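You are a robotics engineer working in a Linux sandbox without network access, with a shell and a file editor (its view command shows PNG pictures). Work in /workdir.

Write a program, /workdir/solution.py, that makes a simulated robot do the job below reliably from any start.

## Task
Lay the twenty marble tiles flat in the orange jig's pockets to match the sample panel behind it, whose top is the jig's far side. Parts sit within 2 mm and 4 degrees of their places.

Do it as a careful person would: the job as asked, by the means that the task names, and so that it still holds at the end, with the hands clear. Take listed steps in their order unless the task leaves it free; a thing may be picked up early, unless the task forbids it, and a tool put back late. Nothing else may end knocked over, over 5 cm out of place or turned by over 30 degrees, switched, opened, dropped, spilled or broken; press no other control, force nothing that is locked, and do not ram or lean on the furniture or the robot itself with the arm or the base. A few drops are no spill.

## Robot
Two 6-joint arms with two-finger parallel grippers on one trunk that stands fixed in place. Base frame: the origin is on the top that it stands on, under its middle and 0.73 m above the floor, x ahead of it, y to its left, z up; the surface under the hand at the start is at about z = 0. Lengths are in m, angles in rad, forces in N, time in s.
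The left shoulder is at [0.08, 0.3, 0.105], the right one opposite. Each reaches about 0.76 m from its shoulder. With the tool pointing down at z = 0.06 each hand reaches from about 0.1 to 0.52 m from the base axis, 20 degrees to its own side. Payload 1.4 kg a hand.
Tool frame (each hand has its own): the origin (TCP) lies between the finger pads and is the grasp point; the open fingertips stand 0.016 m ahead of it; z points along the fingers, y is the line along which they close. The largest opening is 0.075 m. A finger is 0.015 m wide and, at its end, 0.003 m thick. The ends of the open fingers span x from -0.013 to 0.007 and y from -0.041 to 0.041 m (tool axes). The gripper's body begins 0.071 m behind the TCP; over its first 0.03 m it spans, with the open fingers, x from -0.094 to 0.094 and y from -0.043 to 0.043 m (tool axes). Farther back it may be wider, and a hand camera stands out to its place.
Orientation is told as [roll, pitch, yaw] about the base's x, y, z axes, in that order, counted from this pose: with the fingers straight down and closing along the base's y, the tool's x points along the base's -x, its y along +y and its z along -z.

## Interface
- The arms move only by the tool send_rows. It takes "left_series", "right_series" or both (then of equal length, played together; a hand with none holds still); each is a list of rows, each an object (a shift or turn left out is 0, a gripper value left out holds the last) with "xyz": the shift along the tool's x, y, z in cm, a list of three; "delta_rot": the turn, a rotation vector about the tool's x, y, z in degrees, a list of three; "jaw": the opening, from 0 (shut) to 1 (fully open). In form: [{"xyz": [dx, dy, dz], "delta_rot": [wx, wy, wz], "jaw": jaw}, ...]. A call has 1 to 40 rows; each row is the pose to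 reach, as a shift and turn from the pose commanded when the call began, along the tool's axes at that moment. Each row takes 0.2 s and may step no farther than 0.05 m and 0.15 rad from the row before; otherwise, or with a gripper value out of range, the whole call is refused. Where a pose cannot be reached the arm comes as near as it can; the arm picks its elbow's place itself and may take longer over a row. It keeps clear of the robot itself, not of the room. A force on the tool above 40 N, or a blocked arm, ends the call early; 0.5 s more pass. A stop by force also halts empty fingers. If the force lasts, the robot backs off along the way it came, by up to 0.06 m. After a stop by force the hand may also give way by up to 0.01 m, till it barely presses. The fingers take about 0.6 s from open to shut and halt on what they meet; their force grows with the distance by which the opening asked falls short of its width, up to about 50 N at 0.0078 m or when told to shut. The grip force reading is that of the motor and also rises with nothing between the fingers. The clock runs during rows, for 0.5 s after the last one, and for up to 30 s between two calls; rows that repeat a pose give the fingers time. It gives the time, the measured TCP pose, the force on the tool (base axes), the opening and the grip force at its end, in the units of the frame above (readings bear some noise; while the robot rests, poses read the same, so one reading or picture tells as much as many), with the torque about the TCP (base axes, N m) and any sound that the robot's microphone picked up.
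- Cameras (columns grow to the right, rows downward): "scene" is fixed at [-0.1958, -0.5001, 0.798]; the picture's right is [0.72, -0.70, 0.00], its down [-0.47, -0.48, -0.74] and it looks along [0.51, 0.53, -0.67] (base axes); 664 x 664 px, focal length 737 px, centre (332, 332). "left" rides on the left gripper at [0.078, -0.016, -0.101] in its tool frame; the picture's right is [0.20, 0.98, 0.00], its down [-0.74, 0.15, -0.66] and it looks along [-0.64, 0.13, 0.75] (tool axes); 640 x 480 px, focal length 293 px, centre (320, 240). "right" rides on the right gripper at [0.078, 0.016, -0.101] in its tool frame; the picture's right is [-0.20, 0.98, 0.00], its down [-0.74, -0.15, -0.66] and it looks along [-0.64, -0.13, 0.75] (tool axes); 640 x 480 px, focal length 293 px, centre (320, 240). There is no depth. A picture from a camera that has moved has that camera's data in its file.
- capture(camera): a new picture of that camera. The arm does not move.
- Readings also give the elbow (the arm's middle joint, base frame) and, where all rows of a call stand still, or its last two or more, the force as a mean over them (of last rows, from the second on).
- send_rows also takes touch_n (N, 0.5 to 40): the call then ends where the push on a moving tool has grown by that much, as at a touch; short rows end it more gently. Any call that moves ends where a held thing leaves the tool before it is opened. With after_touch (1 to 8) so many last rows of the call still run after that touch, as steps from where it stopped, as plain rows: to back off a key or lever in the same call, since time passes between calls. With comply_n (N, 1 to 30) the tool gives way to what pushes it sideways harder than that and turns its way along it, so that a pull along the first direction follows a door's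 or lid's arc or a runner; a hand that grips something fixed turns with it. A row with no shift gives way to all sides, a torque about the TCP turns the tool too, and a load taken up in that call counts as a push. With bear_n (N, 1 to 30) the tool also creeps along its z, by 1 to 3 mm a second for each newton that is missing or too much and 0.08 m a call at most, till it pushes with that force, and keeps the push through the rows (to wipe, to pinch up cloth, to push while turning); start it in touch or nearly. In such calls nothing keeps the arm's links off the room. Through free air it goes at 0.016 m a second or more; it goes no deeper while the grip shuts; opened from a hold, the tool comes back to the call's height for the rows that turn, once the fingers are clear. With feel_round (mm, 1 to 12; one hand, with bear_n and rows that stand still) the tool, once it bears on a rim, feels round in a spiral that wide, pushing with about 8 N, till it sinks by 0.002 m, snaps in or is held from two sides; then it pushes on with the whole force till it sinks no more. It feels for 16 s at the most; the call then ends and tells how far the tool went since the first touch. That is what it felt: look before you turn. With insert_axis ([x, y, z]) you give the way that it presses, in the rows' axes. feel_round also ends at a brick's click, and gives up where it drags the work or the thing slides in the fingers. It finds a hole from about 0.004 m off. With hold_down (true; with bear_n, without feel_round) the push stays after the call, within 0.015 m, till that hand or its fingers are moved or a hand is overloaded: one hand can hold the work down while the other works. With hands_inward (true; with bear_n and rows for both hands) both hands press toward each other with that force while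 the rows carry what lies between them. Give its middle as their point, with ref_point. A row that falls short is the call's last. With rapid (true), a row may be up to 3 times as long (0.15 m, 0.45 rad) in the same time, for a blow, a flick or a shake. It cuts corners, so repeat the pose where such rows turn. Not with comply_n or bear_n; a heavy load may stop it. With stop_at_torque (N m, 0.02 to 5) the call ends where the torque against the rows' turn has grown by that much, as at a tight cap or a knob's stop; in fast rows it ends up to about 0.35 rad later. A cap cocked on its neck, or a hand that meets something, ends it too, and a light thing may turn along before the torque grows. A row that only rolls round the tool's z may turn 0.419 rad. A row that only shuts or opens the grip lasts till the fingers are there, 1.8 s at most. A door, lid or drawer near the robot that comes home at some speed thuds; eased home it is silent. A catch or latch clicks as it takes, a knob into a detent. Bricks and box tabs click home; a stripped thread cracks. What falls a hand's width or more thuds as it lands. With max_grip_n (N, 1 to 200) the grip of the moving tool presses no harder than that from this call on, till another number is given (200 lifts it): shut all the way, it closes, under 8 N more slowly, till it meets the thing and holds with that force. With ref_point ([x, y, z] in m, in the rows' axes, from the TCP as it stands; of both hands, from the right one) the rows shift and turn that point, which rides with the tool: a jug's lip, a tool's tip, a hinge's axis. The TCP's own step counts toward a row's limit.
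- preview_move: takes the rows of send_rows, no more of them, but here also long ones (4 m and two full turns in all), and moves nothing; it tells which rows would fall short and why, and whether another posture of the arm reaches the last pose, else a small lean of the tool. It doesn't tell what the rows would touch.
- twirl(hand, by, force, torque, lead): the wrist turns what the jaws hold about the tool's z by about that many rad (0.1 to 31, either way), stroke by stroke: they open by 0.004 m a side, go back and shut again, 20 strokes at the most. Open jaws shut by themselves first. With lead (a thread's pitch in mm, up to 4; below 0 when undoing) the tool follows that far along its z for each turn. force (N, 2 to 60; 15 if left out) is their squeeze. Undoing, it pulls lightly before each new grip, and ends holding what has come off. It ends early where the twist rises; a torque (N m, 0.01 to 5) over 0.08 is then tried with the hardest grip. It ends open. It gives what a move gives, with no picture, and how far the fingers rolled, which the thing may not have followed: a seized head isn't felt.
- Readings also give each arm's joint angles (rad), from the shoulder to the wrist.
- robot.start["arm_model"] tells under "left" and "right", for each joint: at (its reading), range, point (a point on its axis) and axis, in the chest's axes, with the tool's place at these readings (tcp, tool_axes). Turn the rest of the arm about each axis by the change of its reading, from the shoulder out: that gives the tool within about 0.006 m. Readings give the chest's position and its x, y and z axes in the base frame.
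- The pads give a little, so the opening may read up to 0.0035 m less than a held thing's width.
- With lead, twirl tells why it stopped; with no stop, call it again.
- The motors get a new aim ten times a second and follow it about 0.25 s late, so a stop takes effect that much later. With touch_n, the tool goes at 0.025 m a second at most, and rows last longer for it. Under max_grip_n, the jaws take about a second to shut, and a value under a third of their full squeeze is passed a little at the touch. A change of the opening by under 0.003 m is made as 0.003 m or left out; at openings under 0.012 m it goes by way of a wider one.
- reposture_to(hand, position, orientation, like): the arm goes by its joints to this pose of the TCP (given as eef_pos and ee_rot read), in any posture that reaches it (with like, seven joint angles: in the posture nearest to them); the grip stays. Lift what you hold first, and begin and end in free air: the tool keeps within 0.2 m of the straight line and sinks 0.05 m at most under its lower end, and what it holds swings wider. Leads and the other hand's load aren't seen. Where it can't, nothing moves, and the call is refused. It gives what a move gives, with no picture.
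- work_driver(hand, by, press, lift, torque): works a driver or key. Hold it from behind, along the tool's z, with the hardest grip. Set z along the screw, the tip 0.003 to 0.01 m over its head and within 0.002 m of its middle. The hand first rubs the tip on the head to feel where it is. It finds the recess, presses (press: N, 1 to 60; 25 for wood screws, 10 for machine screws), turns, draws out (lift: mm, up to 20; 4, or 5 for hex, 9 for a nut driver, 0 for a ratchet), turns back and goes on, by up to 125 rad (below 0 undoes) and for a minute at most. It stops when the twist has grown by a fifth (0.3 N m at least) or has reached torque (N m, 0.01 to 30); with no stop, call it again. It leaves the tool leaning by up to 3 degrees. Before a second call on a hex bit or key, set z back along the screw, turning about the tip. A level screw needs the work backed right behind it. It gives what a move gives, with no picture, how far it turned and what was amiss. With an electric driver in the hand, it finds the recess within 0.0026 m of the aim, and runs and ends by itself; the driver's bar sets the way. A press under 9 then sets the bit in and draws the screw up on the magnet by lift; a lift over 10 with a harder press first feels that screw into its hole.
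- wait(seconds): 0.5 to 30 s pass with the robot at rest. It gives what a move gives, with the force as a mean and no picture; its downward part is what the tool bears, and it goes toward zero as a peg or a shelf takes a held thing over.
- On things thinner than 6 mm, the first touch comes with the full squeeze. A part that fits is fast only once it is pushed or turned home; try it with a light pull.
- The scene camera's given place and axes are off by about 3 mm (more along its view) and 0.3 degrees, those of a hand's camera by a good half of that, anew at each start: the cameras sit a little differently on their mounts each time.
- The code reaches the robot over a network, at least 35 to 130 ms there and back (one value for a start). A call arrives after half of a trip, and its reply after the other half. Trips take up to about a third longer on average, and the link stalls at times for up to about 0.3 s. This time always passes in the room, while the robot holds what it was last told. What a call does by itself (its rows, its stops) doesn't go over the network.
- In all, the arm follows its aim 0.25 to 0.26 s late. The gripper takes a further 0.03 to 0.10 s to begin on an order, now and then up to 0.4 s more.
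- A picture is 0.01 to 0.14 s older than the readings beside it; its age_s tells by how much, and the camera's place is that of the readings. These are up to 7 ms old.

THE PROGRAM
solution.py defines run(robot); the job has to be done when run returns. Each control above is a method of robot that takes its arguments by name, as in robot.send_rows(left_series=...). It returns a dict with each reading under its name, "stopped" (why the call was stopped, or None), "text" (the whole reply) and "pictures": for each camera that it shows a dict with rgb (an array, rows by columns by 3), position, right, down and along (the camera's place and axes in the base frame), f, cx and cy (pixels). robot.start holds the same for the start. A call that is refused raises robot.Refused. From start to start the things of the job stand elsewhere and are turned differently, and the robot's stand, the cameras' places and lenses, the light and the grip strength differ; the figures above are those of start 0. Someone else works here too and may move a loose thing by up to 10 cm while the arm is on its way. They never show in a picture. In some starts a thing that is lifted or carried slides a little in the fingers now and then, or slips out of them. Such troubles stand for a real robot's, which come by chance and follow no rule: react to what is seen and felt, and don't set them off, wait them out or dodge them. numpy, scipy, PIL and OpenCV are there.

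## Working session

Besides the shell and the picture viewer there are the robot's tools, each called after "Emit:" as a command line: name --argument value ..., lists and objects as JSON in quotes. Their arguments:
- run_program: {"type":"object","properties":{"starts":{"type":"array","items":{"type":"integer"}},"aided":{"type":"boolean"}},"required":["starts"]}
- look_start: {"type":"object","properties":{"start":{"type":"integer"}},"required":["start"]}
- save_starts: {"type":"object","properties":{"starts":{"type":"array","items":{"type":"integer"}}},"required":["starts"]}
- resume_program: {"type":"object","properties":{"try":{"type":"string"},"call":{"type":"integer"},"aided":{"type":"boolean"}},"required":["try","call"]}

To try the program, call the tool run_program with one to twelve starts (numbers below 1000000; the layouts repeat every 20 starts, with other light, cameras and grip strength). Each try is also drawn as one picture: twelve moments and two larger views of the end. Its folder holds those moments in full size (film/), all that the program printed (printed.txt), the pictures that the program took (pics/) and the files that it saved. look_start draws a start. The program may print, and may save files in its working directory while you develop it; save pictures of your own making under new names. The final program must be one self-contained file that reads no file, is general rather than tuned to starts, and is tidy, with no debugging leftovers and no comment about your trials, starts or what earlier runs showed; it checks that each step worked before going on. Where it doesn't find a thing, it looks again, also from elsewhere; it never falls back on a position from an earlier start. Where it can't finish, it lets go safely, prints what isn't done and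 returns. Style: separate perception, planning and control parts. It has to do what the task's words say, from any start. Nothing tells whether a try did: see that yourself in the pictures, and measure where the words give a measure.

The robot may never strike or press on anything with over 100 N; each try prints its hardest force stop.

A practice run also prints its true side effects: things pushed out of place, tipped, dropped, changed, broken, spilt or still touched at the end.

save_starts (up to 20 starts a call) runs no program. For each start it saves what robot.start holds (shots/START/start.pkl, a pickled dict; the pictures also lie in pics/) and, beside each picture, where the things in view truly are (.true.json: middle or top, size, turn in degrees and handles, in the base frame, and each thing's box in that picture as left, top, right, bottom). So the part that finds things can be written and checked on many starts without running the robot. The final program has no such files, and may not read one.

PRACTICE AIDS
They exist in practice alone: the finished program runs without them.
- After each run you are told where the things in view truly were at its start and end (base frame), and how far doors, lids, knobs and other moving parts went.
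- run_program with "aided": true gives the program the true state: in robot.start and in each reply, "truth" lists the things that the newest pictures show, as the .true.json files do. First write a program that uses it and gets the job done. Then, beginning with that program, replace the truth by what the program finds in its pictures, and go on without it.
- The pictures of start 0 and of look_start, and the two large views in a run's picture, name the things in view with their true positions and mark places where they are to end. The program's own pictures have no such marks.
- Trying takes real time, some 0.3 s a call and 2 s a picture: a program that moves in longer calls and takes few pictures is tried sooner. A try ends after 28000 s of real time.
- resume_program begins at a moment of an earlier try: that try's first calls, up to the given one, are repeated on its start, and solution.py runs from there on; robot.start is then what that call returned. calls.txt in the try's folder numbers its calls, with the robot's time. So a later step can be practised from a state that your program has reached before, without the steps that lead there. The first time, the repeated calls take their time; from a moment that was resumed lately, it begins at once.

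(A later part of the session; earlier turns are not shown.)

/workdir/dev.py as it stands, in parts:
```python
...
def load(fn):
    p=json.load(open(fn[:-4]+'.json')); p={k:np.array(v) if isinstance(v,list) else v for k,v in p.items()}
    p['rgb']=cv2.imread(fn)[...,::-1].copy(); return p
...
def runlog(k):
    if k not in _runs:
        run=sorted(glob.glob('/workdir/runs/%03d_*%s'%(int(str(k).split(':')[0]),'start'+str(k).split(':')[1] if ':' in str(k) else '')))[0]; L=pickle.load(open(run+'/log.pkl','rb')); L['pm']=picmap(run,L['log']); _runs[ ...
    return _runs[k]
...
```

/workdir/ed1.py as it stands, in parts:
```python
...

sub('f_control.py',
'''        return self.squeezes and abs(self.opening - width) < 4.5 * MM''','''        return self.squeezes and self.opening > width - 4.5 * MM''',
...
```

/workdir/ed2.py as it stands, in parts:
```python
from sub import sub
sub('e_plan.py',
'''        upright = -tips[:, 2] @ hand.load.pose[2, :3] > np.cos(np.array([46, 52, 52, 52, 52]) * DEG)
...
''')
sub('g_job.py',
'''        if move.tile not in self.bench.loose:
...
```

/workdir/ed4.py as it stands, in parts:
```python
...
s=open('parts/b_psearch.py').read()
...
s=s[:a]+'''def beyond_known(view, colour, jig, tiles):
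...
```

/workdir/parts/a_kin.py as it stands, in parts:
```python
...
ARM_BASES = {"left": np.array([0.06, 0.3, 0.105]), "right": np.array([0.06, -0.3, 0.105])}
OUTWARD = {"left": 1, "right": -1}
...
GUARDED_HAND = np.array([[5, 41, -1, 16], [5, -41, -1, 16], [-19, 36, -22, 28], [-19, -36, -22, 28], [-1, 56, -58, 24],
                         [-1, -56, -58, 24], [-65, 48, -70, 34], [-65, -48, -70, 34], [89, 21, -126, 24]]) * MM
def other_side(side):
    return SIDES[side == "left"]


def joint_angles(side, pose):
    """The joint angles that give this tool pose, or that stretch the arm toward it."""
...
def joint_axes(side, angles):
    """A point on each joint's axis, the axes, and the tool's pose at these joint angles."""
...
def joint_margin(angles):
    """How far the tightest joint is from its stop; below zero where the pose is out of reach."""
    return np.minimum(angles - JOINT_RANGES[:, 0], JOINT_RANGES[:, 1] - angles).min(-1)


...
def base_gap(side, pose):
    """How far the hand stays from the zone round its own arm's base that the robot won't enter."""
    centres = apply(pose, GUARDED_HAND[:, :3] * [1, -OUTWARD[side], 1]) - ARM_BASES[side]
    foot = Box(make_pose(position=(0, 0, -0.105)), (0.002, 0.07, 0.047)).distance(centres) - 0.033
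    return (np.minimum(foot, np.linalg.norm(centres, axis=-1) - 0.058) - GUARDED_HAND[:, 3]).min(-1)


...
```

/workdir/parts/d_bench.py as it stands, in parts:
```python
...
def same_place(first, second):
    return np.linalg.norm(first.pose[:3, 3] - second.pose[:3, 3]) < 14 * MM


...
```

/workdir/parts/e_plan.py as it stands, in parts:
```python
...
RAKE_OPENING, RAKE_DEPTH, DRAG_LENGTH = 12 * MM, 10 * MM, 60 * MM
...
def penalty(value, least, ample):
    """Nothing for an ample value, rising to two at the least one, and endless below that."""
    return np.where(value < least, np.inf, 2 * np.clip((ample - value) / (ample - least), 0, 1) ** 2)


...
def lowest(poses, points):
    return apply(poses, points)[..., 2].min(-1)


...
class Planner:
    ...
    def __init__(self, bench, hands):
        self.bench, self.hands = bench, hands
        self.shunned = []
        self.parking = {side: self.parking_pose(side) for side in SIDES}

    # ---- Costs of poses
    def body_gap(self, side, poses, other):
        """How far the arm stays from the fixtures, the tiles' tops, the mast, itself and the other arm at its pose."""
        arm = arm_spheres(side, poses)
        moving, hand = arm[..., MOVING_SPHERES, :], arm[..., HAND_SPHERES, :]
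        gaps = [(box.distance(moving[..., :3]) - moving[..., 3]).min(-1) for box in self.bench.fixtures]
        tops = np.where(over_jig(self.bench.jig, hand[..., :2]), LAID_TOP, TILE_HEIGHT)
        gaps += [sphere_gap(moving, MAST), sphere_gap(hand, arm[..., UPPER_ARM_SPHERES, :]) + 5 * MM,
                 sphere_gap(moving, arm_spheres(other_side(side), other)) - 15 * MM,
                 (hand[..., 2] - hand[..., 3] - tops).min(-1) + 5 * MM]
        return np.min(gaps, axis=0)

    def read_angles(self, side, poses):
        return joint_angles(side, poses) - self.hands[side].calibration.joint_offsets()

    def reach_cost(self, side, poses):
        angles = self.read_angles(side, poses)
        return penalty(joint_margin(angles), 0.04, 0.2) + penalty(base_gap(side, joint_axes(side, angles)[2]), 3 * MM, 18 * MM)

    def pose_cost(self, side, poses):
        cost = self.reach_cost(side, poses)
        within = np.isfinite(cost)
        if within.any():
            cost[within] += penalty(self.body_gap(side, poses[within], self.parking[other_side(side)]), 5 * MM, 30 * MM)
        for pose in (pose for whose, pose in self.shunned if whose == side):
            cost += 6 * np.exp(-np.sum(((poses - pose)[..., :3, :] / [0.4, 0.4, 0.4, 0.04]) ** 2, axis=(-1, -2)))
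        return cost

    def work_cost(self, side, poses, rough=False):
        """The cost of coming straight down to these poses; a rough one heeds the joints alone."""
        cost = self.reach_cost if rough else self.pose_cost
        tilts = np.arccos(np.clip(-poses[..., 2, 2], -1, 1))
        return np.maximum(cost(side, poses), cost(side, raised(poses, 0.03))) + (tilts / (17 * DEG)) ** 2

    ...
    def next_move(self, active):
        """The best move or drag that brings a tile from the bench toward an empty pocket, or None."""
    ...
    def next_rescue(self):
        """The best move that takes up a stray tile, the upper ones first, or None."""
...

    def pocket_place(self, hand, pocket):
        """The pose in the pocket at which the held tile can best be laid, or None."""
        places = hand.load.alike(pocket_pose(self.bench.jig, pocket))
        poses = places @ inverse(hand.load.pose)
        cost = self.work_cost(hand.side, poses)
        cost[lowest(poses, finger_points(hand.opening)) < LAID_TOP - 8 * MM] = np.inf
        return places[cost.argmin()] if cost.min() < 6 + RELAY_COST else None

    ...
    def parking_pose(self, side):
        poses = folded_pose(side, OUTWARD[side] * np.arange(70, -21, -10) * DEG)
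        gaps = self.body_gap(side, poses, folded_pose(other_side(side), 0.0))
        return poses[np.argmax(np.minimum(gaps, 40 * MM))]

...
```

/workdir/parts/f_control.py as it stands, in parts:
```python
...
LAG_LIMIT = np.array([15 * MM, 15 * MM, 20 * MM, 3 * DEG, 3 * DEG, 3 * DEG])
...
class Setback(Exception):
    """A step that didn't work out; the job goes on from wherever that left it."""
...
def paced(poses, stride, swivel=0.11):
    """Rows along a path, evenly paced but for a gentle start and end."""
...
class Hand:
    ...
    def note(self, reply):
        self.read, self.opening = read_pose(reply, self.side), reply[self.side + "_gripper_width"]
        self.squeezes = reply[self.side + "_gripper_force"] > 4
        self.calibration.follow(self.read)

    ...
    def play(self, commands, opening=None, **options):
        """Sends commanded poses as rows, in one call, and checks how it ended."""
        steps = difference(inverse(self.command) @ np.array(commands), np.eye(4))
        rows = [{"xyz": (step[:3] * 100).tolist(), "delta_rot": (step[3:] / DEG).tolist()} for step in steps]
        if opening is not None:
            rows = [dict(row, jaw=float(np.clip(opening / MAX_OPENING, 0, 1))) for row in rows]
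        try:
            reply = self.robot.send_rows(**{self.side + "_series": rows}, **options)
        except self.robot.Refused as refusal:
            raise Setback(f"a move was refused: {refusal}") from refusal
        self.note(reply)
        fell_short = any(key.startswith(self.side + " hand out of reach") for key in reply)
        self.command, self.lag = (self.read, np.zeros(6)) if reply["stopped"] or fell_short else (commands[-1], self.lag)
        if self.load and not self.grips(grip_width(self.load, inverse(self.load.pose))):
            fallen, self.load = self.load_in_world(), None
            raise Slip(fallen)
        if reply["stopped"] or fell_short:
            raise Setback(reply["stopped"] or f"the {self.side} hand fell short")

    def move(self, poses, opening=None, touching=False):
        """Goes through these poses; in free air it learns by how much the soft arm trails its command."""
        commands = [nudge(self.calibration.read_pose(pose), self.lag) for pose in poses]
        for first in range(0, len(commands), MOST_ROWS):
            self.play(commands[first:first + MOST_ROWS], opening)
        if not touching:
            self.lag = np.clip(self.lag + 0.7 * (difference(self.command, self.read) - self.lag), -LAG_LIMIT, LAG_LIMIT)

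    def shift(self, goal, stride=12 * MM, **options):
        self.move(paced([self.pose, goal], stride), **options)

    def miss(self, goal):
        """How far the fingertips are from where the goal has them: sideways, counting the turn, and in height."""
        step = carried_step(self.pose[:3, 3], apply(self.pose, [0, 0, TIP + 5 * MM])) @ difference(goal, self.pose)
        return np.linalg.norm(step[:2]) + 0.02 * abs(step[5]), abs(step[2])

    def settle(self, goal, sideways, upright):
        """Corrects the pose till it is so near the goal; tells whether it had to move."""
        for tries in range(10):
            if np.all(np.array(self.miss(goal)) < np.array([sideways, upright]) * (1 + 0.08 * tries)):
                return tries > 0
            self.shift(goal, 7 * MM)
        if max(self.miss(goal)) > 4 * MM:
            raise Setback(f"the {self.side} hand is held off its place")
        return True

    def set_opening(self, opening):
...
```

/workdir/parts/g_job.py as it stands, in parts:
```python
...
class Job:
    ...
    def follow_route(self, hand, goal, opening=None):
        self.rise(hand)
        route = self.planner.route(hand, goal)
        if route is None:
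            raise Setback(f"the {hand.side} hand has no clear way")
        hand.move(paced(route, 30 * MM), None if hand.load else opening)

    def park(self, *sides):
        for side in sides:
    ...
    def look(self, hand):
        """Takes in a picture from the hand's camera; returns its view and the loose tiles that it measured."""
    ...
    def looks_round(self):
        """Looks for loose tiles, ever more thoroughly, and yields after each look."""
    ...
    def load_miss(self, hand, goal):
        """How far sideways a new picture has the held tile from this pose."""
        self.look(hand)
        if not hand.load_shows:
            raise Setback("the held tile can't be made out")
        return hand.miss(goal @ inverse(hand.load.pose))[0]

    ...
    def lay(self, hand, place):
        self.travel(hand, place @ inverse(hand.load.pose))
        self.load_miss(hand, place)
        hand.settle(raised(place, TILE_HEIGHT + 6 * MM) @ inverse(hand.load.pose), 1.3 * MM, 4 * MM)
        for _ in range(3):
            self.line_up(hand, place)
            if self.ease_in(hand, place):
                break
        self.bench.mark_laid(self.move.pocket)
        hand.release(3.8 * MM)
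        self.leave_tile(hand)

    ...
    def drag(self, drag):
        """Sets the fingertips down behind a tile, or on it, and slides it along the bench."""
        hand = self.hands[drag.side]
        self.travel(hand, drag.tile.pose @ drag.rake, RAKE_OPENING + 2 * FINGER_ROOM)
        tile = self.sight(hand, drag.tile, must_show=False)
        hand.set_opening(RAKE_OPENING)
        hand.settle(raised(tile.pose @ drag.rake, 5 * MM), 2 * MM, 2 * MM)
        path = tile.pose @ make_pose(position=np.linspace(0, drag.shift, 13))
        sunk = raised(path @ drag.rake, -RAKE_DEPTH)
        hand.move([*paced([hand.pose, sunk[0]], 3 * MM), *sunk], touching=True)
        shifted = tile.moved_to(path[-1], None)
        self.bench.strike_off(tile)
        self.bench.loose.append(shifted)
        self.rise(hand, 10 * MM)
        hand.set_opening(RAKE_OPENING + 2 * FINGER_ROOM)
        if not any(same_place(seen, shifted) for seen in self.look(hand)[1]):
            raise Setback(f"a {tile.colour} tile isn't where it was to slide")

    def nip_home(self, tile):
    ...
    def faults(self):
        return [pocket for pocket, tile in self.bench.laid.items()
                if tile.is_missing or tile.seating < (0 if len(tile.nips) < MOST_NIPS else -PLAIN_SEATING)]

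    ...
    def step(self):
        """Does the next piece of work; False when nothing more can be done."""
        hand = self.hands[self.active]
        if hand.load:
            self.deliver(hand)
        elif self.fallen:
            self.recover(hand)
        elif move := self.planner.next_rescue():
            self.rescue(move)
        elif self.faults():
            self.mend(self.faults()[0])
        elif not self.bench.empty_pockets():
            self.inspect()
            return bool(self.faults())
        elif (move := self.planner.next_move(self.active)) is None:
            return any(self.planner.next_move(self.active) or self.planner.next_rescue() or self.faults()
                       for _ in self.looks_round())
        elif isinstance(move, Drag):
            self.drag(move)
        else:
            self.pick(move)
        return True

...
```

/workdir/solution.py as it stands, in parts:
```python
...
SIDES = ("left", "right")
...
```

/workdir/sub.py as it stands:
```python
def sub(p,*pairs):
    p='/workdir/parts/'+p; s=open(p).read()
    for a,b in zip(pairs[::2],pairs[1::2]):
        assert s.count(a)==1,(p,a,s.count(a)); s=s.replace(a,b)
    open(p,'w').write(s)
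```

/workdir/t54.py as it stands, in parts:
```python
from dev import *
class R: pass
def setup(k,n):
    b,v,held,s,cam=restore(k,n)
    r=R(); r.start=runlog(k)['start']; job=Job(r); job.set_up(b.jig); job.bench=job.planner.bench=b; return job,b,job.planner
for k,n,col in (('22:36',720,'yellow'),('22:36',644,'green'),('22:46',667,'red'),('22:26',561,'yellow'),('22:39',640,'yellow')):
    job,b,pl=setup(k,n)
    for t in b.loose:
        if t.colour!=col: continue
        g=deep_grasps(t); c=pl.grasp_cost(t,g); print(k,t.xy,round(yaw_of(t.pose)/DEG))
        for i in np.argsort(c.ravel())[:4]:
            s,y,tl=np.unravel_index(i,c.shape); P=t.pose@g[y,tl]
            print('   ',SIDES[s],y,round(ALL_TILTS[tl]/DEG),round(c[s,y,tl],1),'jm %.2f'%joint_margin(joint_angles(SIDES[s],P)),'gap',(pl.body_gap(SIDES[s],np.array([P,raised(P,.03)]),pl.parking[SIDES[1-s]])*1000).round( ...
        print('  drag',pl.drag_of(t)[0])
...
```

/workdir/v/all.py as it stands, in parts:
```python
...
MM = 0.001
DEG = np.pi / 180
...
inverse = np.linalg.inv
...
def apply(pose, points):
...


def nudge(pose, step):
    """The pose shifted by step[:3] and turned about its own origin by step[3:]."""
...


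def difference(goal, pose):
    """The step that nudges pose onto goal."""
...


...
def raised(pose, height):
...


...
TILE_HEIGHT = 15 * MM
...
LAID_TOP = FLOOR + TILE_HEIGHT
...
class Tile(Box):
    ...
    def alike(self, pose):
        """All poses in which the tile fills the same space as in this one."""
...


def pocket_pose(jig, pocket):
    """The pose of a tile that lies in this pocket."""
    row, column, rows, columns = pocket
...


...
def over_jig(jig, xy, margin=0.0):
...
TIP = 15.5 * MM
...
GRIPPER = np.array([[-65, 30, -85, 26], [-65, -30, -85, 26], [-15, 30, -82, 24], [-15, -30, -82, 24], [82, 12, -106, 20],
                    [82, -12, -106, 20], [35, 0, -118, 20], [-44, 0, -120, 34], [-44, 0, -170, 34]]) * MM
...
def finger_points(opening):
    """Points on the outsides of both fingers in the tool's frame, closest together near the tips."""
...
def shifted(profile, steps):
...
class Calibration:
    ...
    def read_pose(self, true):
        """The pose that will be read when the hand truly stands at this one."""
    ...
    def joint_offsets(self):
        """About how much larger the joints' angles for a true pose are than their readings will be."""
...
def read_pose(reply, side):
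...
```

```bash
cd /workdir && cat > t65.py <<'E'
from dev import *
L=runlog('23:44')
n=595; s=L['states'][n]; jig=s['jig']
print([k for k in L['states'] if 590<k<612])
true=s['pose']@inverse(s['hands']['left']['mount'])
rd=read_pose(L['log'][593][2],'left')
err=difference(true,rd); print('err',err[:3]*1000,err[3:]/DEG)
pts=np.array([[-94,43,-71],[-94,-43,-71],[-94,43,-101],[-94,-43,-101],[-94,0,-71]])*MM
for m in (594,596,597,600):
    r=L['log'][m-1][2]; P=nudge(read_pose(r,'left'),err)
    w=apply(P,pts); loc=apply(inverse(jig),w)
    print(m,'tip',apply(P,[0,0,TIP])*1000,'tilt',np.arccos(-P[2,2])/DEG); print(loc*1000)
    c=apply(P,GRIPPER[:,:3]); print('spheres low',((c[:,2]-GRIPPER[:,3])*1000).round(), 'local',(apply(inverse(jig),c)[:2]*1000).round())
    fp=apply(P,finger_points(0.041)); print('finger low',np.sort(fp[:,2])[:3]*1000)
    F=np.array(r['left_ft_force']);T=np.array(r['left_torque']); print('lever',np.cross(F,T)/F.dot(F)*1000, 'tool',P[:3,:3].T@np.cross(F,T)/F.dot(F)*1000,'dir',P[:3,:3].T@F/np.linalg.norm(F))
E
python t65.py; grep -n -A3 "^\[59[0-9] " runs/023_*start44/printed.txt | cut -c1-200 | head -20
```

```text
[593, 595]
err [-5.7  -4.66 10.  ] [-3.49  4.04 -2.85]
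594 tip [144.86 261.07  41.71] tilt 39.34494499128013
[[-66.14 172.93  48.92]
 [-55.21  87.63  49.1 ]
 [-47.28 175.39  72.12]
 [-36.35  90.09  72.3 ]
 [-60.68 130.28  49.01]]
spheres low [ 52.  52.  84.  84. 168. 168. 147.  85. 123.] local [[-78. 158.  78.]
 [-70.  99.  78.]]
finger low [37.91 37.92 38.  ]
lever [  7.6  -13.82  -2.07] tool [ -5.82 -14.67  -2.05] dir [ 0.39 -0.28  0.88]
596 tip [143.86 262.17  29.2 ] tilt 39.862222378779975
[[-67.28 174.47  35.05]
 [-56.06  89.21  35.65]
 [-48.24 177.14  58.08]
 [-37.02  91.88  58.68]
 [-61.67 131.84  35.35]]
spheres low [ 38.  39.  70.  71. 155. 155. 134.  71. 109.] local [[-79. 160.  64.]
 [-71. 101.  65.]]
finger low [25.25 25.26 25.55]
lever [ 74.22 -24.08  -1.56] tool [-55.25 -33.47 -43.8 ] dir [ 0.51  0.24 -0.83]
597 tip [143.2  261.32  28.05] tilt 41.29309547297726
[[-67.98 173.97  30.07]
 [-56.55  88.76  32.03]
 [-48.44 177.11  52.61]
 [-37.    91.9   54.57]
 [-62.27 131.36  31.05]]
spheres low [ 34.  35.  67.  68. 153. 154. 131.  67. 104.] local [[-79. 160.  60.]
 [-71. 101.  61.]]
finger low [23.63 23.68 24.62]
lever [107.93 -22.39  -3.65] tool [-81.14 -36.34 -65.26] dir [ 0.56  0.19 -0.8 ]
600 tip [142.17 259.12  25.46] tilt 40.803540634642246
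[[-69.28 172.21  29.36]
 [-57.49  87.03  29.67]
 [-49.87 174.98  52.07]
 [-38.08  89.8   52.38]
 [-63.38 129.62  29.52]]
spheres low [ 33.  33.  65.  66. 151. 151. 129.  65. 103.] local [[-80. 158.  59.]
 [-72.  98.  59.]]
finger low [21.51 21.52 21.67]
lever [105.91 -24.41  -0.55] tool [-77.36 -38.58 -65.87] dir [ 0.57  0.2  -0.79]
345:[593 956s]    look inn [0.2, -0.1, 0.4, -0.0, 0.0, 0.0] jig 923/0.98 meas 0 loose 1 
346:[593 956s]   laid 19 seating 3.1 [0.4, -0.0, 0.0, 0.0, 0.0, -1.2]
347:[593 956s] PICK left white [57, 27, 15] [0.142, 0.263, 0.008] yaw 88 tilt 0 w 57 tilt 40 rim False pocket 3
348:[595 960s]    look inn [-0.1, 0.0, -1.9, -0.0, -0.0, -0.0] jig 0/0.00 meas 1 loose 1 
349-[606 979s] SETBACK the left hand is held off its place
350-Setback: the left hand is held off its place
351-[606 979s] DRAG right white [57, 27, 15] [0.144, 0.262, 0.008] yaw 88 tilt 0 [-0.   -0.06  0.  ] tilt 35 tip [ 6. 25.]
```

```bash
cd /workdir && sed -n 347,385p runs/023_*start44/printed.txt | cut -c1-200; cat t59.py | head -40; cat t19.py
```

```text
[593 956s] PICK left white [57, 27, 15] [0.142, 0.263, 0.008] yaw 88 tilt 0 w 57 tilt 40 rim False pocket 3
[595 960s]    look inn [-0.1, 0.0, -1.9, -0.0, -0.0, -0.0] jig 0/0.00 meas 1 loose 1 
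[606 979s] SETBACK the left hand is held off its place
Setback: the left hand is held off its place
[606 979s] DRAG right white [57, 27, 15] [0.144, 0.262, 0.008] yaw 88 tilt 0 [-0.   -0.06  0.  ] tilt 35 tip [ 6. 25.]
[609 992s] SETBACK the right hand fell short
Setback: the right hand fell short
[609 992s] DRAG left white [57, 27, 15] [0.144, 0.262, 0.008] yaw 88 tilt 0 [-0.   -0.06  0.  ] tilt 25 tip [ 7. 24.]
[612 1006s]    look inn [0.1, -0.0, -1.1, 0.0, 0.0, 0.0] jig 0/0.00 meas 0 loose 1 
[618 1019s]    look inn [-0.3, -0.2, -0.1, 0.0, 0.1, 0.0] jig 96/0.99 meas 1 loose 1 
[618 1019s] SETBACK a white tile isn't where it was to slide
Setback: a white tile isn't where it was to slide
[618 1019s] PICK left white [57, 27, 15] [0.186, 0.26, 0.007] yaw 88 tilt 0 w 27 tilt 5 rim True pocket 3
[620 1024s]    look inn [1.1, 0.0, -1.3, -0.3, 0.2, 0.0] jig 258/1.00 meas 1 loose 1 
[623 1028s]    look inn [0.1, 0.5, -0.3, -0.2, -0.1, -0.0] jig 182/0.99 meas 1 loose 1 
[627 1034s] LAY 3
[629 1042s]    look inn [1.3, -0.8, 0.0, 0.1, -0.0, 0.0] jig 749/0.98 meas 0 loose 0 held 0.97/0.60 [0.3, -1.0, -1.9, 0.2, -0.1, 0.1]
[633 1045s]    look inn [-0.3, -0.1, 0.1, 0.1, 0.1, 0.0] jig 812/0.99 meas 0 loose 0 held 1.00/0.59 [0.2, -0.9, -2.0, 0.4, -0.1, -0.1]
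[636 1048s]    look inn [-0.4, -0.4, -0.2, 0.0, -0.0, -0.0] jig 809/0.98 meas 0 loose 0 held 0.98/0.58 [0.3, -1.2, -1.6, 0.1, 0.0, 0.0]
[640 1051s]    look inn [0.1, -0.1, -0.1, -0.0, 0.1, 0.0] jig 874/0.98 meas 0 loose 0 held 0.98/0.56 [0.2, -0.9, -2.0, 0.5, -0.0, -0.0]
[640 1051s]   ease from [-0.3, -0.1, 7.3, 0.4, -0.1, -0.0]
[641 1056s]   eased True [0.5, -1.2, 0.9, -0.1, -0.2, -0.3]
[645 1060s]    look inn [0.6, -0.1, -0.2, 0.1, 0.1, 0.0] jig 850/0.99 meas 0 loose 0 
[645 1060s]      doubt 3:+2.0
[645 1060s]   laid 20 seating 2.0 [-0.0, -0.4, 0.0, 0.0, 0.0, 0.0]
[645 1060s] INSPECT
[647 1063s]    look inn [-0.4, -0.4, -0.7, 0.0, -0.0, -0.0] jig 776/0.99 meas 0 loose 0 
[647 1063s]      doubt 4:+1.1 19:+1.0 13:+1.2 8:+0.4 1:+1.1 6:+1.2 10:-1.0 5:-0.8 14:+0.4 11:+1.9 0:+0.5 17:-1.7 7:+0.4 12:+0.6 16:+2.1 9:+1.5 2:+0.6 3:+1.7
[649 1070s]    look inn [0.4, 0.3, -0.4, -0.1, -0.0, 0.1] jig 960/0.98 meas 0 loose 0 
[649 1070s]      doubt 4:+2.5 13:+1.5 8:+2.1 10:+2.4 5:+1.7
[651 1078s]    look inn [0.0, -0.1, 0.5, -0.0, -0.2, -0.1] jig 967/0.97 meas 0 loose 0 
[651 1078s]      doubt 5:+1.7
[653 1086s]    look inn [1.1, -0.0, -0.9, 0.0, 0.3, 0.1] jig 979/0.96 meas 0 loose 0 
[653 1086s]   inspected 6 5 7 7 8 6 5 13 7 7 10 6 6 6 6 6 11 7 12 7
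All twenty tiles lie in their pockets.
[654 1095s] END cpu 152
from dev import *
# for each call that fell short: the gaps that the planner's model gives along the commanded rows
import re
for k in sys.argv[1:]:
    L=runlog(k); cmd={s:read_pose(L['start'],s) for s in SIDES}; rd=dict(cmd)
    for n,(name,kw,r) in enumerate(L['log'],1):
        if name!='send_rows' or not isinstance(r,dict): continue
        s='left' if 'left_series' in kw else 'right'
        P=np.array([cmd[s]@make_pose(turn(np.array(x['delta_rot'])*DEG),np.array(x['xyz'])/100) for x in kw[s+'_series']])
        short=[key for key in r if 'out of reach' in key]
        rd[s]=read_pose(r,s)
        if short or r['stopped']:
            o=arm_spheres(other_side(s),rd[other_side(s)]); A=arm_spheres(s,P)
            print(k,n,[(x,r[x]) for x in short],r['stopped'])
            print('   base',(base_gap(s,P)*1000).round().astype(int).tolist()); print('   other',(sphere_gap(A[:,MOVING_SPHERES],o)*1000).round().astype(int).tolist()); print('   self',(sphere_gap(A[:,HAND_SPHERES],A[:,UPPER_ARM_SPHERES])*1000).round().astype(int).tolist()); print('   mast',(sphere_gap(A[:,MOVING_SPHERES],MAST)*1000).round().astype(int).tolist()); print('   jm',joint_margin(joint_angles(s,P)).round(2).tolist())
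            cmd[s]=rd[s]
        else: cmd[s]=P[-1]
# offline planner test on scene pictures
from dev import *
J=pickle.load(open('v/jigs.pkl','rb'))
class R: pass
PAT=dict(zip(POCKETS,[dict(w='white',g='green',r='red',y='yellow')[c] for c in 'wwwwrggggyggggywwwwr']))
for s in (map(int,sys.argv[1:]) if sys.argv[1:] else range(20)):
    r=R(); r.start=start(s); job=Job(r); b=job.bench=Bench(J[s]); pl=job.planner=Planner(b,job.hands)
    t0=time.time(); job.study_scene(*job.scene_view(r.start)); n0=len(b.loose); t1=time.time()-t0
    T=[]
    for f in glob.glob(f'shots/{s}/pics/000_*.true.json'):
        for x in json.load(open(f))['things']:
            c=x['name'].split()[0]
            if c in TILE_SIZES and not any(np.linalg.norm(t.xy-x['centre'][:2])<.01 for t in T): T.append(Tile(c,make_pose(turn_z(x['yaw']*DEG),[*x['centre'][:2],.0075])))
    extra=[t for t in b.loose if not any(same_place(t,u) for u in T)]
    b.loose=T+extra; b.pattern=PAT; b.bare=b.open.copy(); n=len(b.loose)
    out=[];act='left';bad=[];t0=time.time()
    def go(h,goal):
        o=job.hands[other_side(h.side)]; o.read=pl.parking[o.side]; o.calibration.read=o.read; o.calibration.PLAY=0
        rt=pl.route(h,pl.hover(h,goal))
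        if rt is None: bad.append('noroute')
        elif len(rt)>30: bad.append(len(rt))
        h.read=pl.hover(h,goal); h.calibration.read=h.read
    for i in range(40):
        m=pl.next_move(act)
        if m is None: break
        if isinstance(m,Drag):
            out.append(f'<drag {m.side[0]} {round(np.arccos(-m.rake[2,2])/DEG)} {m.shift}>'); m.tile.pose=m.tile.pose@make_pose(position=m.shift); continue
        act=m.side; h=job.hands[act]; h.opening=grip_width(m.tile,m.grasp); go(h,m.tile.pose@m.grasp)
        h.load=Tile(m.tile.colour,inverse(m.grasp)); b.loose.remove(m.tile); tilt=round(np.arccos(-m.grasp[2,2])/DEG)
        c=pl.work_cost(act,(m.tile.pose@m.grasp)[None])[0]-(tilt/17)**2
        p=pl.pocket_place(h,m.pocket)
        if p is not None: b.mark_laid(m.pocket); out.append(f'{act[0]}{tilt or ""}'+('!' if c>1.5 else ''))
        else:
            p=pl.ground_place(h,m.pocket); out.append(f'[{act[0].upper()}{tilt}'+('!' if c>1.5 else '')+']')
            if p is None: out.append('NOROOM'); break
            b.loose.append(Tile(m.tile.colour,p))
        go(h,p@inverse(h.load.pose)); h.load=None
    print(s,'scene',n0,round(t1,1),'known',n,'laid',len(b.laid),' '.join(out),bad,'left',[(t.colour,t.xy.round(3).tolist(),round(yaw_of(t.pose)/DEG)) for t in b.loose],'park',[round(joint_angles(S,pl.parking[S])[0]/DEG) for S in SIDES],round(time.time()-t0),flush=True)
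```

```bash
cd /workdir && python t54.py > v/t54_before.txt; python - <<'E'
from sub import sub
sub('e_plan.py',
"""        tops = np.where(over_jig(self.bench.jig, hand[..., :2]), LAID_TOP, TILE_HEIGHT)
""","""        tops = np.where(over_jig(self.bench.jig, hand[..., :2], 25 * MM), LAID_TOP + 12 * MM, TILE_HEIGHT)
""",
"""    def read_angles(self, side, poses):
        return joint_angles(side, poses) - self.hands[side].calibration.joint_offsets()

    def reach_cost(self, side, poses):
        angles = self.read_angles(side, poses)
        return penalty(joint_margin(angles), 0.04, 0.2) + penalty(base_gap(side, joint_axes(side, angles)[2]), 3 * MM, 18 * MM)
""","""    def margins(self, side, poses):
        \"\"\"How far the joints stay from their stops, truly and as read, and the hand from the arms' bases.\"\"\"
        true = joint_angles(side, poses)
        read = true - self.hands[side].calibration.joint_offsets()
        return np.minimum(joint_margin(true), joint_margin(read)), base_gap(side, joint_axes(side, read)[2])

    def reach_cost(self, side, poses):
        joints, bases = self.margins(side, poses)
        return penalty(joints, 0.04, 0.2) + penalty(bases, 3 * MM, 18 * MM)
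""",
"""            angles = self.read_angles(side, poses)
            gaps = np.min([self.body_gap(side, poses, self.hands[other_side(side)].pose),
                           base_gap(side, joint_axes(side, angles)[2]) + 10 * MM, 0.15 * joint_margin(angles) + 18 * MM]
""","""            joints, bases = self.margins(side, poses)
            gaps = np.min([self.body_gap(side, poses, self.hands[other_side(side)].pose), bases + 10 * MM, 0.15 * joints + 18 * MM]
""")
sub('a_kin.py',
'''    """How far the hand stays from the zone round its own arm's base that the robot won't enter."""
    centres = apply(pose, GUARDED_HAND[:, :3] * [1, -OUTWARD[side], 1]) - ARM_BASES[side]
''','''    """How far the hand stays from the zones round the arms' bases that the robot won't enter."""
    centres = apply(pose, GUARDED_HAND[:, :3] * [1, -OUTWARD[side], 1])
    centres = centres - np.where(centres[..., 1:2] > 0, ARM_BASES["left"], ARM_BASES["right"])
''')
sub('f_control.py',
"""        self.note(reply)
        fell_short = any(key.startswith(self.side + " hand out of reach") for key in reply)
        self.command, self.lag = (self.read, np.zeros(6)) if reply["stopped"] or fell_short else (commands[-1], self.lag)
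""","""        trailing = difference(self.command, self.read)
        self.note(reply)
        fell_short = any(key.startswith(self.side + " hand out of reach") for key in reply)
        if reply["stopped"]:
            self.command, self.lag = self.read, np.zeros(6)
        else:
            self.command = nudge(self.read, trailing) if fell_short else commands[-1]
""",
"""    def shift(self, goal, stride=12 * MM, **options):
""","""    def catch_up(self):
        \"\"\"In free air the arm is never far from its command, so any more than that is an error in the record of it.\"\"\"
        trailing = difference(self.command, self.read)
        excess = trailing - np.clip(trailing, -LAG_LIMIT / 2, LAG_LIMIT / 2)
        if excess.any():
            self.command, self.lag = nudge(self.read, trailing - excess), trailing - excess

    def shift(self, goal, stride=12 * MM, **options):
""",
"""        for tries in range(10):
            if np.all(np.array(self.miss(goal)) < np.array([sideways, upright]) * (1 + 0.08 * tries)):
                return tries > 0
            self.shift(goal, 7 * MM)
        if max(self.miss(goal)) > 4 * MM:
            raise Setback(f"the {self.side} hand is held off its place")
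        return True
""","""        free_lag = self.lag
        for tries in range(10):
            if np.all(np.array(self.miss(goal)) < np.array([sideways, upright]) * (1 + 0.08 * tries)):
                return
            if tries > 1 and max(self.miss(goal)) > 11 * MM:
                break
            self.shift(goal, 7 * MM)
        if max(self.miss(goal)) > 4 * MM:
            self.lag = free_lag
            raise Setback(f"the {self.side} hand is held off its place")
""",
'''        """Corrects the pose till it is so near the goal; tells whether it had to move."""''',
'''        """Corrects the pose till it is so near the goal, but doesn't go on pressing against what is in the way."""''')
sub('g_job.py',
"""        hand.move(paced(route, 30 * MM), None if hand.load else opening)
""","""        hand.move(paced(route, 30 * MM), None if hand.load else opening)
        hand.catch_up()
""",
"""        if not any(same_place(seen, shifted) for seen in self.look(hand)[1]):
            raise Setback(f"a {tile.colour} tile isn't where it was to slide")
""","""        found = [seen.xy for seen in self.look(hand)[1] if seen.colour == tile.colour]
        if not any(np.linalg.norm(xy - shifted.xy) < 0.6 * DRAG_LENGTH for xy in found):
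            raise Setback(f"a {tile.colour} tile isn't where it was to slide")
""",
"""        self.load_miss(hand, place)
        hand.settle(raised(place, TILE_HEIGHT + 6 * MM) @ inverse(hand.load.pose), 1.3 * MM, 4 * MM)
""","""        self.load_miss(hand, place)
        if not np.isfinite(self.planner.laying_cost(hand, place[None])):
            raise Setback("the tile has slid too far in the fingers to be laid")
        hand.settle(raised(place, TILE_HEIGHT + 6 * MM) @ inverse(hand.load.pose), 1.3 * MM, 4 * MM)
""")
sub('e_plan.py',
'''    def pocket_place(self, hand, pocket):
        """The pose in the pocket at which the held tile can best be laid, or None."""
        places = hand.load.alike(pocket_pose(self.bench.jig, pocket))
        poses = places @ inverse(hand.load.pose)
        cost = self.work_cost(hand.side, poses)
        cost[lowest(poses, finger_points(hand.opening)) < LAID_TOP - 8 * MM] = np.inf
''','''    def laying_cost(self, hand, places):
        """The cost of laying the held tile at these poses in the jig, as it now lies between the fingers."""
        poses = places @ inverse(hand.load.pose)
        return np.where(lowest(poses, finger_points(hand.opening)) < LAID_TOP - 8 * MM, np.inf, self.work_cost(hand.side, poses))

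    def pocket_place(self, hand, pocket):
        """The pose in the pocket at which the held tile can best be laid, or None."""
        places = hand.load.alike(pocket_pose(self.bench.jig, pocket))
        cost = self.laying_cost(hand, places)
''')
E
grep -n "read_angles\|settle(" parts/*.py | cut -c1-170; python t54.py > v/t54_after.txt; diff -y -W 170 v/t54_before.txt v/t54_after.txt; cat parts/d_bench.py
```

```text
parts/f_control.py:124:    def settle(self, goal, sideways, upright):
parts/g_job.py:259:        hand.settle(raised(goal, 18 * MM), 2.5 * MM, 8 * MM)
parts/g_job.py:261:            hand.settle(goal, 2 * MM, 1.5 * MM)
parts/g_job.py:264:            hand.settle(goal, 1.5 * MM, 0.7 * MM)
parts/g_job.py:284:        hand.settle(raised(goal, 22 * MM), 2 * MM, 8 * MM)
parts/g_job.py:285:        hand.settle(goal, 1.5 * MM, 1 * MM)
parts/g_job.py:316:        hand.settle(raised(place, 4 * MM) @ inverse(hand.load.pose), 3 * MM, 2 * MM)
parts/g_job.py:334:            hand.settle(over @ inverse(hand.load.pose), 0.7 * MM, 1.7 * MM)
parts/g_job.py:354:        hand.settle(raised(place, TILE_HEIGHT + 6 * MM) @ inverse(hand.load.pose), 1.3 * MM, 4 * MM)
parts/g_job.py:376:        hand.settle(raised(tile.pose @ drag.rake, 5 * MM), 2 * MM, 2 * MM)
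parts/g_job.py:401:            hand.settle(raised(goal, height), 0.8 * MM + height / 6, 0.8 * MM + height / 4)
parts/zz_stress.py:10:    h.settle(raised(q, 8 * MM) @ inverse(h.load.pose), 0.7 * MM, 1.5 * MM); return True
22:36 [ 0.67 -0.12] 15									22:36 [ 0.67 -0.12] 15
    right 2 -45 10.1 jm 0.49 gap [ 6. 10.] base 392					    right 2 -45 10.1 jm 0.49 gap [ 6. 10.] base 392
    right 2 -40 10.5 jm 0.22 gap [6. 6.] base 395					    right 2 -40 10.5 jm 0.22 gap [6. 6.] base 395
    right 11 -30 inf jm -0.22 gap [-69. -54.] base 494					    right 11 -30 inf jm -0.22 gap [-69. -54.] base 494
    right 11 -25 inf jm -0.22 gap [-66. -51.] base 495					    right 11 -25 inf jm -0.22 gap [-66. -51.] base 495
  drag 26.04129633284155								  drag 26.04129633284155
Move right yellow 0.9									Move right yellow 0.9
22:36 [0.14 0.31] 116									22:36 [0.14 0.31] 116
    left 0 -45 inf jm -0.57 gap [-2. -3.] base -47					    left 0 -45 inf jm -0.57 gap [-2. -3.] base -47
    left 0 -40 inf jm -0.47 gap [-6. -3.] base -52					    left 0 -40 inf jm -0.47 gap [-6. -3.] base -52
    left 0 -35 inf jm -0.35 gap [-9. -1.] base -54					    left 0 -35 inf jm -0.35 gap [-9. -1.] base -54
    left 0 -30 inf jm -0.21 gap [-10.   1.] base -54					    left 0 -30 inf jm -0.21 gap [-10.   1.] base -54
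  drag 21.857870023881688							    |	  drag 23.6139678340515
Move right yellow 2.6								    |	Move right yellow 2.0
22:46 [0.68 0.24] 11									22:46 [0.68 0.24] 11
    left 1 -40 7.3 jm 0.34 gap [8. 8.] base 400						    left 1 -40 7.3 jm 0.34 gap [8. 8.] base 400
    left 0 -40 7.5 jm 0.40 gap [15. 15.] base 388					    left 0 -40 7.5 jm 0.40 gap [15. 15.] base 388
    left 1 -45 9.1 jm 0.57 gap [6. 6.] base 398						    left 1 -45 9.1 jm 0.57 gap [6. 6.] base 398
    left 0 -45 10.1 jm 0.62 gap [ 6. 15.] base 385					    left 0 -45 10.1 jm 0.62 gap [ 6. 15.] base 385
  drag inf										  drag inf
Move left red 0.1									Move left red 0.1
22:26 [ 0.61 -0.13] 72									22:26 [ 0.61 -0.13] 72
    right 11 -30 6.2 jm 0.35 gap [6. 8.] base 369					    right 11 -30 6.2 jm 0.35 gap [6. 8.] base 369
    right 11 -35 7.4 jm 0.57 gap [ 5. 12.] base 362					    right 11 -35 7.4 jm 0.57 gap [ 5. 12.] base 362
    right 11 -40 8.5 jm 0.74 gap [ 7. 16.] base 357					    right 11 -40 8.5 jm 0.74 gap [ 7. 16.] base 357
    right 11 -45 10.2 jm 0.89 gap [ 6. 22.] base 354					    right 11 -45 10.2 jm 0.89 gap [ 6. 22.] base 354
  drag inf										  drag inf
Move right yellow 0.1									Move right yellow 0.1
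22:39 [ 0.6  -0.02] -4									22:39 [ 0.6  -0.02] -4
    right 1 -40 7.2 jm 0.30 gap [10. 23.] base 396				    |	    right 1 -40 7.2 jm 0.30 gap [10. 23.] base 383
    right 2 -40 7.6 jm 0.44 gap [15. 28.] base 379					    right 2 -40 7.6 jm 0.44 gap [15. 28.] base 379
    left 0 -40 8.9 jm 0.24 gap [ 5. 18.] base 389				    |	    right 1 -45 9.3 jm 0.52 gap [ 5. 30.] base 380
    right 1 -45 9.3 jm 0.52 gap [ 5. 30.] base 392				    |	    left 1 -45 9.3 jm 0.38 gap [ 5. 30.] base 369
  drag inf										  drag inf
Move right yellow 0.1									Move right yellow 0.1


# ---- What is known of the bench ------------------------------------------------------

GROUND_STEP = 5 * MM
PLAIN_SEATING = 2.5


def top_points(tile):
    grid = np.linspace(-0.75, 0.75, 5)
    return apply(tile.pose, np.array([[a, b, 1] for a in grid for b in grid]) * tile.half)


def same_place(first, second):
    return np.linalg.norm(first.pose[:3, 3] - second.pose[:3, 3]) < 14 * MM


def pooled_support(bodies):
    """How many edge points of these bodies showed, and what share of them fitted."""
    seen = sum(body.seen for body in bodies)
    return seen, sum(body.seen * body.support for body in bodies) / max(seen, 1)


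class LaidTile(Tile):
    """A tile that was put into a pocket, with what pictures say for each way that it may lie there."""

    def __init__(self, colour, pose):
        super().__init__(colour, pose, flat_spread(0.6 * MM, 1 * DEG))
        poses, self.flat = ways_to_lie(self.size)
        self.ways, self.nips = pose @ poses, []
        self.forget()

    def forget(self):
        self.scores, self.most = np.zeros((2, len(self.ways)))

    def weigh(self, view, others):
        score, most = evidence(view, self, self.ways, others)
        self.scores += score
        self.most += most

    @property
    def likeliest(self):
        return self.ways[self.scores.argmax()]

    @property
    def is_missing(self):
        best = self.scores.argmax()
        return self.most[best] > 8 and self.scores[best] < 0.2 * self.most[best]

    @property
    def seating(self):
        """By how much the pictures speak for a tile flat in its pocket against one that hangs on a rib."""
        return self.scores[self.flat].max() - self.scores[~self.flat].max()


class Bench:
    """The jig, the tiles in it, the loose tiles and the ground that has been seen bare."""

    def __init__(self, jig):
        self.jig = jig
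        self.fixtures = furniture(jig) + BASE_PLATES
        self.pattern, self.loose, self.laid = None, [], {}
        x, y = np.meshgrid(np.arange(-0.4, 0.39, GROUND_STEP), np.arange(-0.56, 0.49, GROUND_STEP), indexing="ij")
        self.ground = apply(jig, np.stack([x, y, np.zeros_like(x)], -1))
        self.open = self.is_open(self.ground[..., :2])
        self.bare = np.zeros(x.shape, bool)

    def is_open(self, xy):
        """Whether a loose tile could lie here."""
        points = np.insert(xy, 2, TILE_HEIGHT / 2, axis=-1)
        free = np.min([box.distance(points) for box in self.fixtures], axis=0) > 6 * MM
        near = np.min([np.linalg.norm(xy - base[:2], axis=-1) for base in ARM_BASES.values()], axis=0) < 0.8
        return free & near & (xy[..., 0] > -0.04) & (np.linalg.norm(xy, axis=-1) > 0.065) & ~over_jig(self.jig, xy)

    def tiles(self, apart_from=None):
        return [tile for tile in [*self.loose, *self.laid.values()] if tile is not apart_from]

    def strays(self):
        return [tile for tile in self.loose if tile.is_stray]

    def empty_pockets(self):
        return [pocket for pocket in POCKETS if pocket not in self.laid]

    def count(self, colour):
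        return sum(tile.colour == colour for tile in self.tiles())

    def lacks(self, colour):
        return self.count(colour) < list(self.pattern.values()).count(colour)

    def proper_tile(self, pocket):
        return Tile(self.pattern[pocket], pocket_pose(self.jig, pocket))

    def is_covered(self, pocket):
        """Whether a stray tile lies in the way of this pocket."""
        points = top_points(self.proper_tile(pocket))
        return any(tile.distance(points).min() < 12 * MM for tile in self.strays())

    def strike_off(self, tile):
        """Notes that no loose tile lies at this one's place any more."""
        self.loose = [other for other in self.loose if not same_place(other, tile)]

    def mark_laid(self, pocket):
        self.laid[pocket] = LaidTile(self.pattern[pocket], pocket_pose(self.jig, pocket))

    def add_stray(self, tile):
        """Notes a tile that has fallen; it counts as laid if it lies in or on a pocket that is meant for it."""
        for other in self.laid.values():
            if np.linalg.norm(other.xy - tile.xy) < 0.07:
                other.forget()
        for pocket in self.empty_pockets():
            if self.pattern[pocket] == tile.colour and tile.lies_flat:
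                steps = np.abs(difference(tile.alike(tile.pose), pocket_pose(self.jig, pocket)))
                if np.any(np.all(steps < [4.5 * MM, 4.5 * MM, 4 * MM, 20 * DEG, 20 * DEG, 7 * DEG], axis=1)):
                    return self.mark_laid(pocket)
        self.loose.append(tile)

    # ---- Taking in a picture

    def study(self, view, held=None):
        """Fits the camera, the held tile and all else in view to a picture, and notes what it showed.

        Returns the loose tiles that it measured, or None if the picture can't be squared with the jig.
        """
        laid, carried = [tile for tile in self.laid.values() if view.is_near(tile.xy)], [held] if held else []
        for radii in ((6, 4, 2.5), (14, 10, 6, 4, 2.5)):
            if held:
                held.pose = view.prior[0] @ inverse(view.pose) @ held.pose
            for body in [view] + laid:
                body.pose = body.prior[0]
            fit(view, radii, self.jig, laid, held, self.loose, rigid=True)
            tiles = self.tiles_in(view, carried)
            unseen = [known for known in self.loose if not any(same_place(known, tile) for tile in tiles)]
            fit(view, (2.5, 1.5, 1.5), self.jig, tiles + laid, held, unseen)
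            seen, support = pooled_support([view] + laid)
            if seen < 80 or support > 0.7:
                break
        for tile in laid:
            tile.pose = tile.prior[0]
        if seen >= 80 and support < 0.5:
            return None
        for tile in tiles + carried:
            tile.match = match_of([view], tile, [other for other in tiles + laid + carried if other is not tile])
        measured = [tile for tile in tiles if tile.seen >= 10 and tile.match > 0.2 and tile.support + tile.match > 1.0
                    and view.shows(top_points(tile), carried).mean() > 0.6]
        self.note_tiles(view, measured, carried)
        self.note_ground(view, carried)
        return measured

    def tiles_in(self, view, carried):
        """The loose tiles that may be in the picture: the known ones, and any that their colour gives away."""
        groups = [[tile] for tile in self.loose
                  if not tile.is_stray and view.is_near(tile.xy) and view.shows(top_points(tile), carried).mean() > 0.5]
        for tile in find_tiles(view, self.is_open, [*self.laid.values(), *self.strays(), *carried]):
            group = next((group for group in groups if group[0].size == tile.size and same_place(group[0], tile)), None)
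            if group:
                group.append(tile)
            elif tile.match > 0.6:
                groups.append([tile])
        tiles = [place_loose(view, group, [other for other in self.tiles() + carried if not same_place(other, group[0])])
                 for group in groups]
        return [tile for k, tile in enumerate(tiles) if not any(same_place(tile, other) for other in tiles[:k])]

    def note_tiles(self, view, measured, carried):
        def is_gone(tile):
            shown = top_points(tile)[view.shows(top_points(tile), carried)]
            return view.is_near(tile.xy) and len(shown) > 15 and sample(view.colours["wood"], view.project(shown)).mean() > 0.7

        self.loose = [known for known in self.loose if not is_gone(known)]
        for tile in sorted(measured, key=lambda tile: tile.match):
            self.loose = [known for known in self.loose if tile.distance(known.pose[:3, 3]) > 5 * MM] + [tile]

    def weigh_laid(self, view, held):
        """Adds what a close picture says of the laid tiles that are still in doubt."""
        for tile in self.laid.values():
            if tile.seating < 2 * PLAIN_SEATING and np.linalg.norm(tile.pose[:3, 3] - view.eye) < 0.3:
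                tile.weigh(view, self.tiles(tile) + ([held] if held else []))

    def note_ground(self, view, carried):
        cells = self.open & ~self.bare & view.is_near(self.ground[..., :2])
        points = self.ground[cells]
        self.bare[cells] = view.shows(points, self.loose + carried) & (sample(view.colours["wood"], view.project(points)) > 0.5)

    # ---- Room on the bench

    def room_on(self, cells, margin):
        """For each cell of the ground, how far it is inside these cells, less the loose tiles and a margin round them."""
        for tile in self.loose:
            cells = cells & (tile.distance(self.ground) > margin)
        return cv2.distanceTransform(np.pad(cells, 1).astype(np.uint8), cv2.DIST_L2, 5)[1:-1, 1:-1] * GROUND_STEP

    def free_spots(self):
        """Places where a tile can be put down, and the room that each has."""
        room = self.room_on(self.bare, 3 * MM)[::4, ::4]
        return self.ground[::4, ::4][room > 38 * MM], room[room > 38 * MM]

    def unseen_spot(self, visited):
        """The most promising place where a tile could lie unseen, or None."""
        room = self.room_on(self.open & ~self.bare, 8 * MM)
        for spot in visited:
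            room[np.linalg.norm(self.ground - spot, axis=-1) < 0.05] = 0
        spots, room = self.ground[room > 11 * MM], room[room > 11 * MM]
        if len(spots) == 0:
            return None
        return spots[np.argmin(np.linalg.norm(spots - self.jig[:3, 3], axis=1) - 4 * np.minimum(room, 0.04))]
```

```bash
cd /workdir && python - <<'E'
from sub import sub
sub('e_plan.py',
"""        self.shunned = []
        self.parking = {side: self.parking_pose(side) for side in SIDES}
""","""        self.shunned, self.caution = [], 1.0
        self.parking = {side: self.parking_pose(side) for side in SIDES}

    def narrow_margins(self):
        \"\"\"Makes do with less room to spare from now on; False if it does so already.\"\"\"
        before, self.caution = self.caution, 0.25
        return self.caution < before
""",
"""        return penalty(joints, 0.04, 0.2) + penalty(bases, 3 * MM, 18 * MM)
""","""        return penalty(joints, 0.04 * self.caution, 0.2) + penalty(bases, 3 * MM * self.caution, 18 * MM)
""",
"""            cost[within] += penalty(self.body_gap(side, poses[within], self.parking[other_side(side)]), 5 * MM, 30 * MM)
""","""            gaps = self.body_gap(side, poses[within], self.parking[other_side(side)])
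            cost[within] += penalty(gaps, 5 * MM * self.caution, 30 * MM)
""")
sub('g_job.py',
"""            return any(self.planner.next_move(self.active) or self.planner.next_rescue() or self.faults()
                       for _ in self.looks_round())
""","""            return any(self.planner.next_move(self.active) or self.planner.next_rescue() or self.faults()
                       for _ in self.looks_round()) or self.planner.narrow_margins()
""")
E
cat parts/[a-z]_*.py > solution.py; timeout 550 python t19.py 4 7 16 6 13 2>&1 | cut -c1-330
```

```text
4 scene 18 2.8 known 19 laid 19 l l l l l l l l l l l5 l l5 r5 r15 r15 l15 r20 [L30!] l [60, 60, 60, 60] left [] park [50, -70] 27
7 scene 17 2.5 known 20 laid 20 l l l l l l l l l l l l l r r r r r r5! [L35!] l [60, 60, 60, 60] left [] park [40, -70] 27
16 scene 13 2.2 known 18 laid 18 l l l l l l l l l5 l l r r r r r5 r10 [L35!] l [60] left [] park [30, -70] 23
6 scene 13 2.1 known 18 laid 18 l l l l l l l l l5 r r r r10 r5 r5 l10! [R30!] r5 [L40!] l [60, 60, 60, 60] left [] park [30, -70] 30
13 scene 14 2.3 known 19 laid 19 l l l l l l l l l5 r r r r r r5 r5 r10 r10! l15 [60] left [] park [20, -70] 16
```

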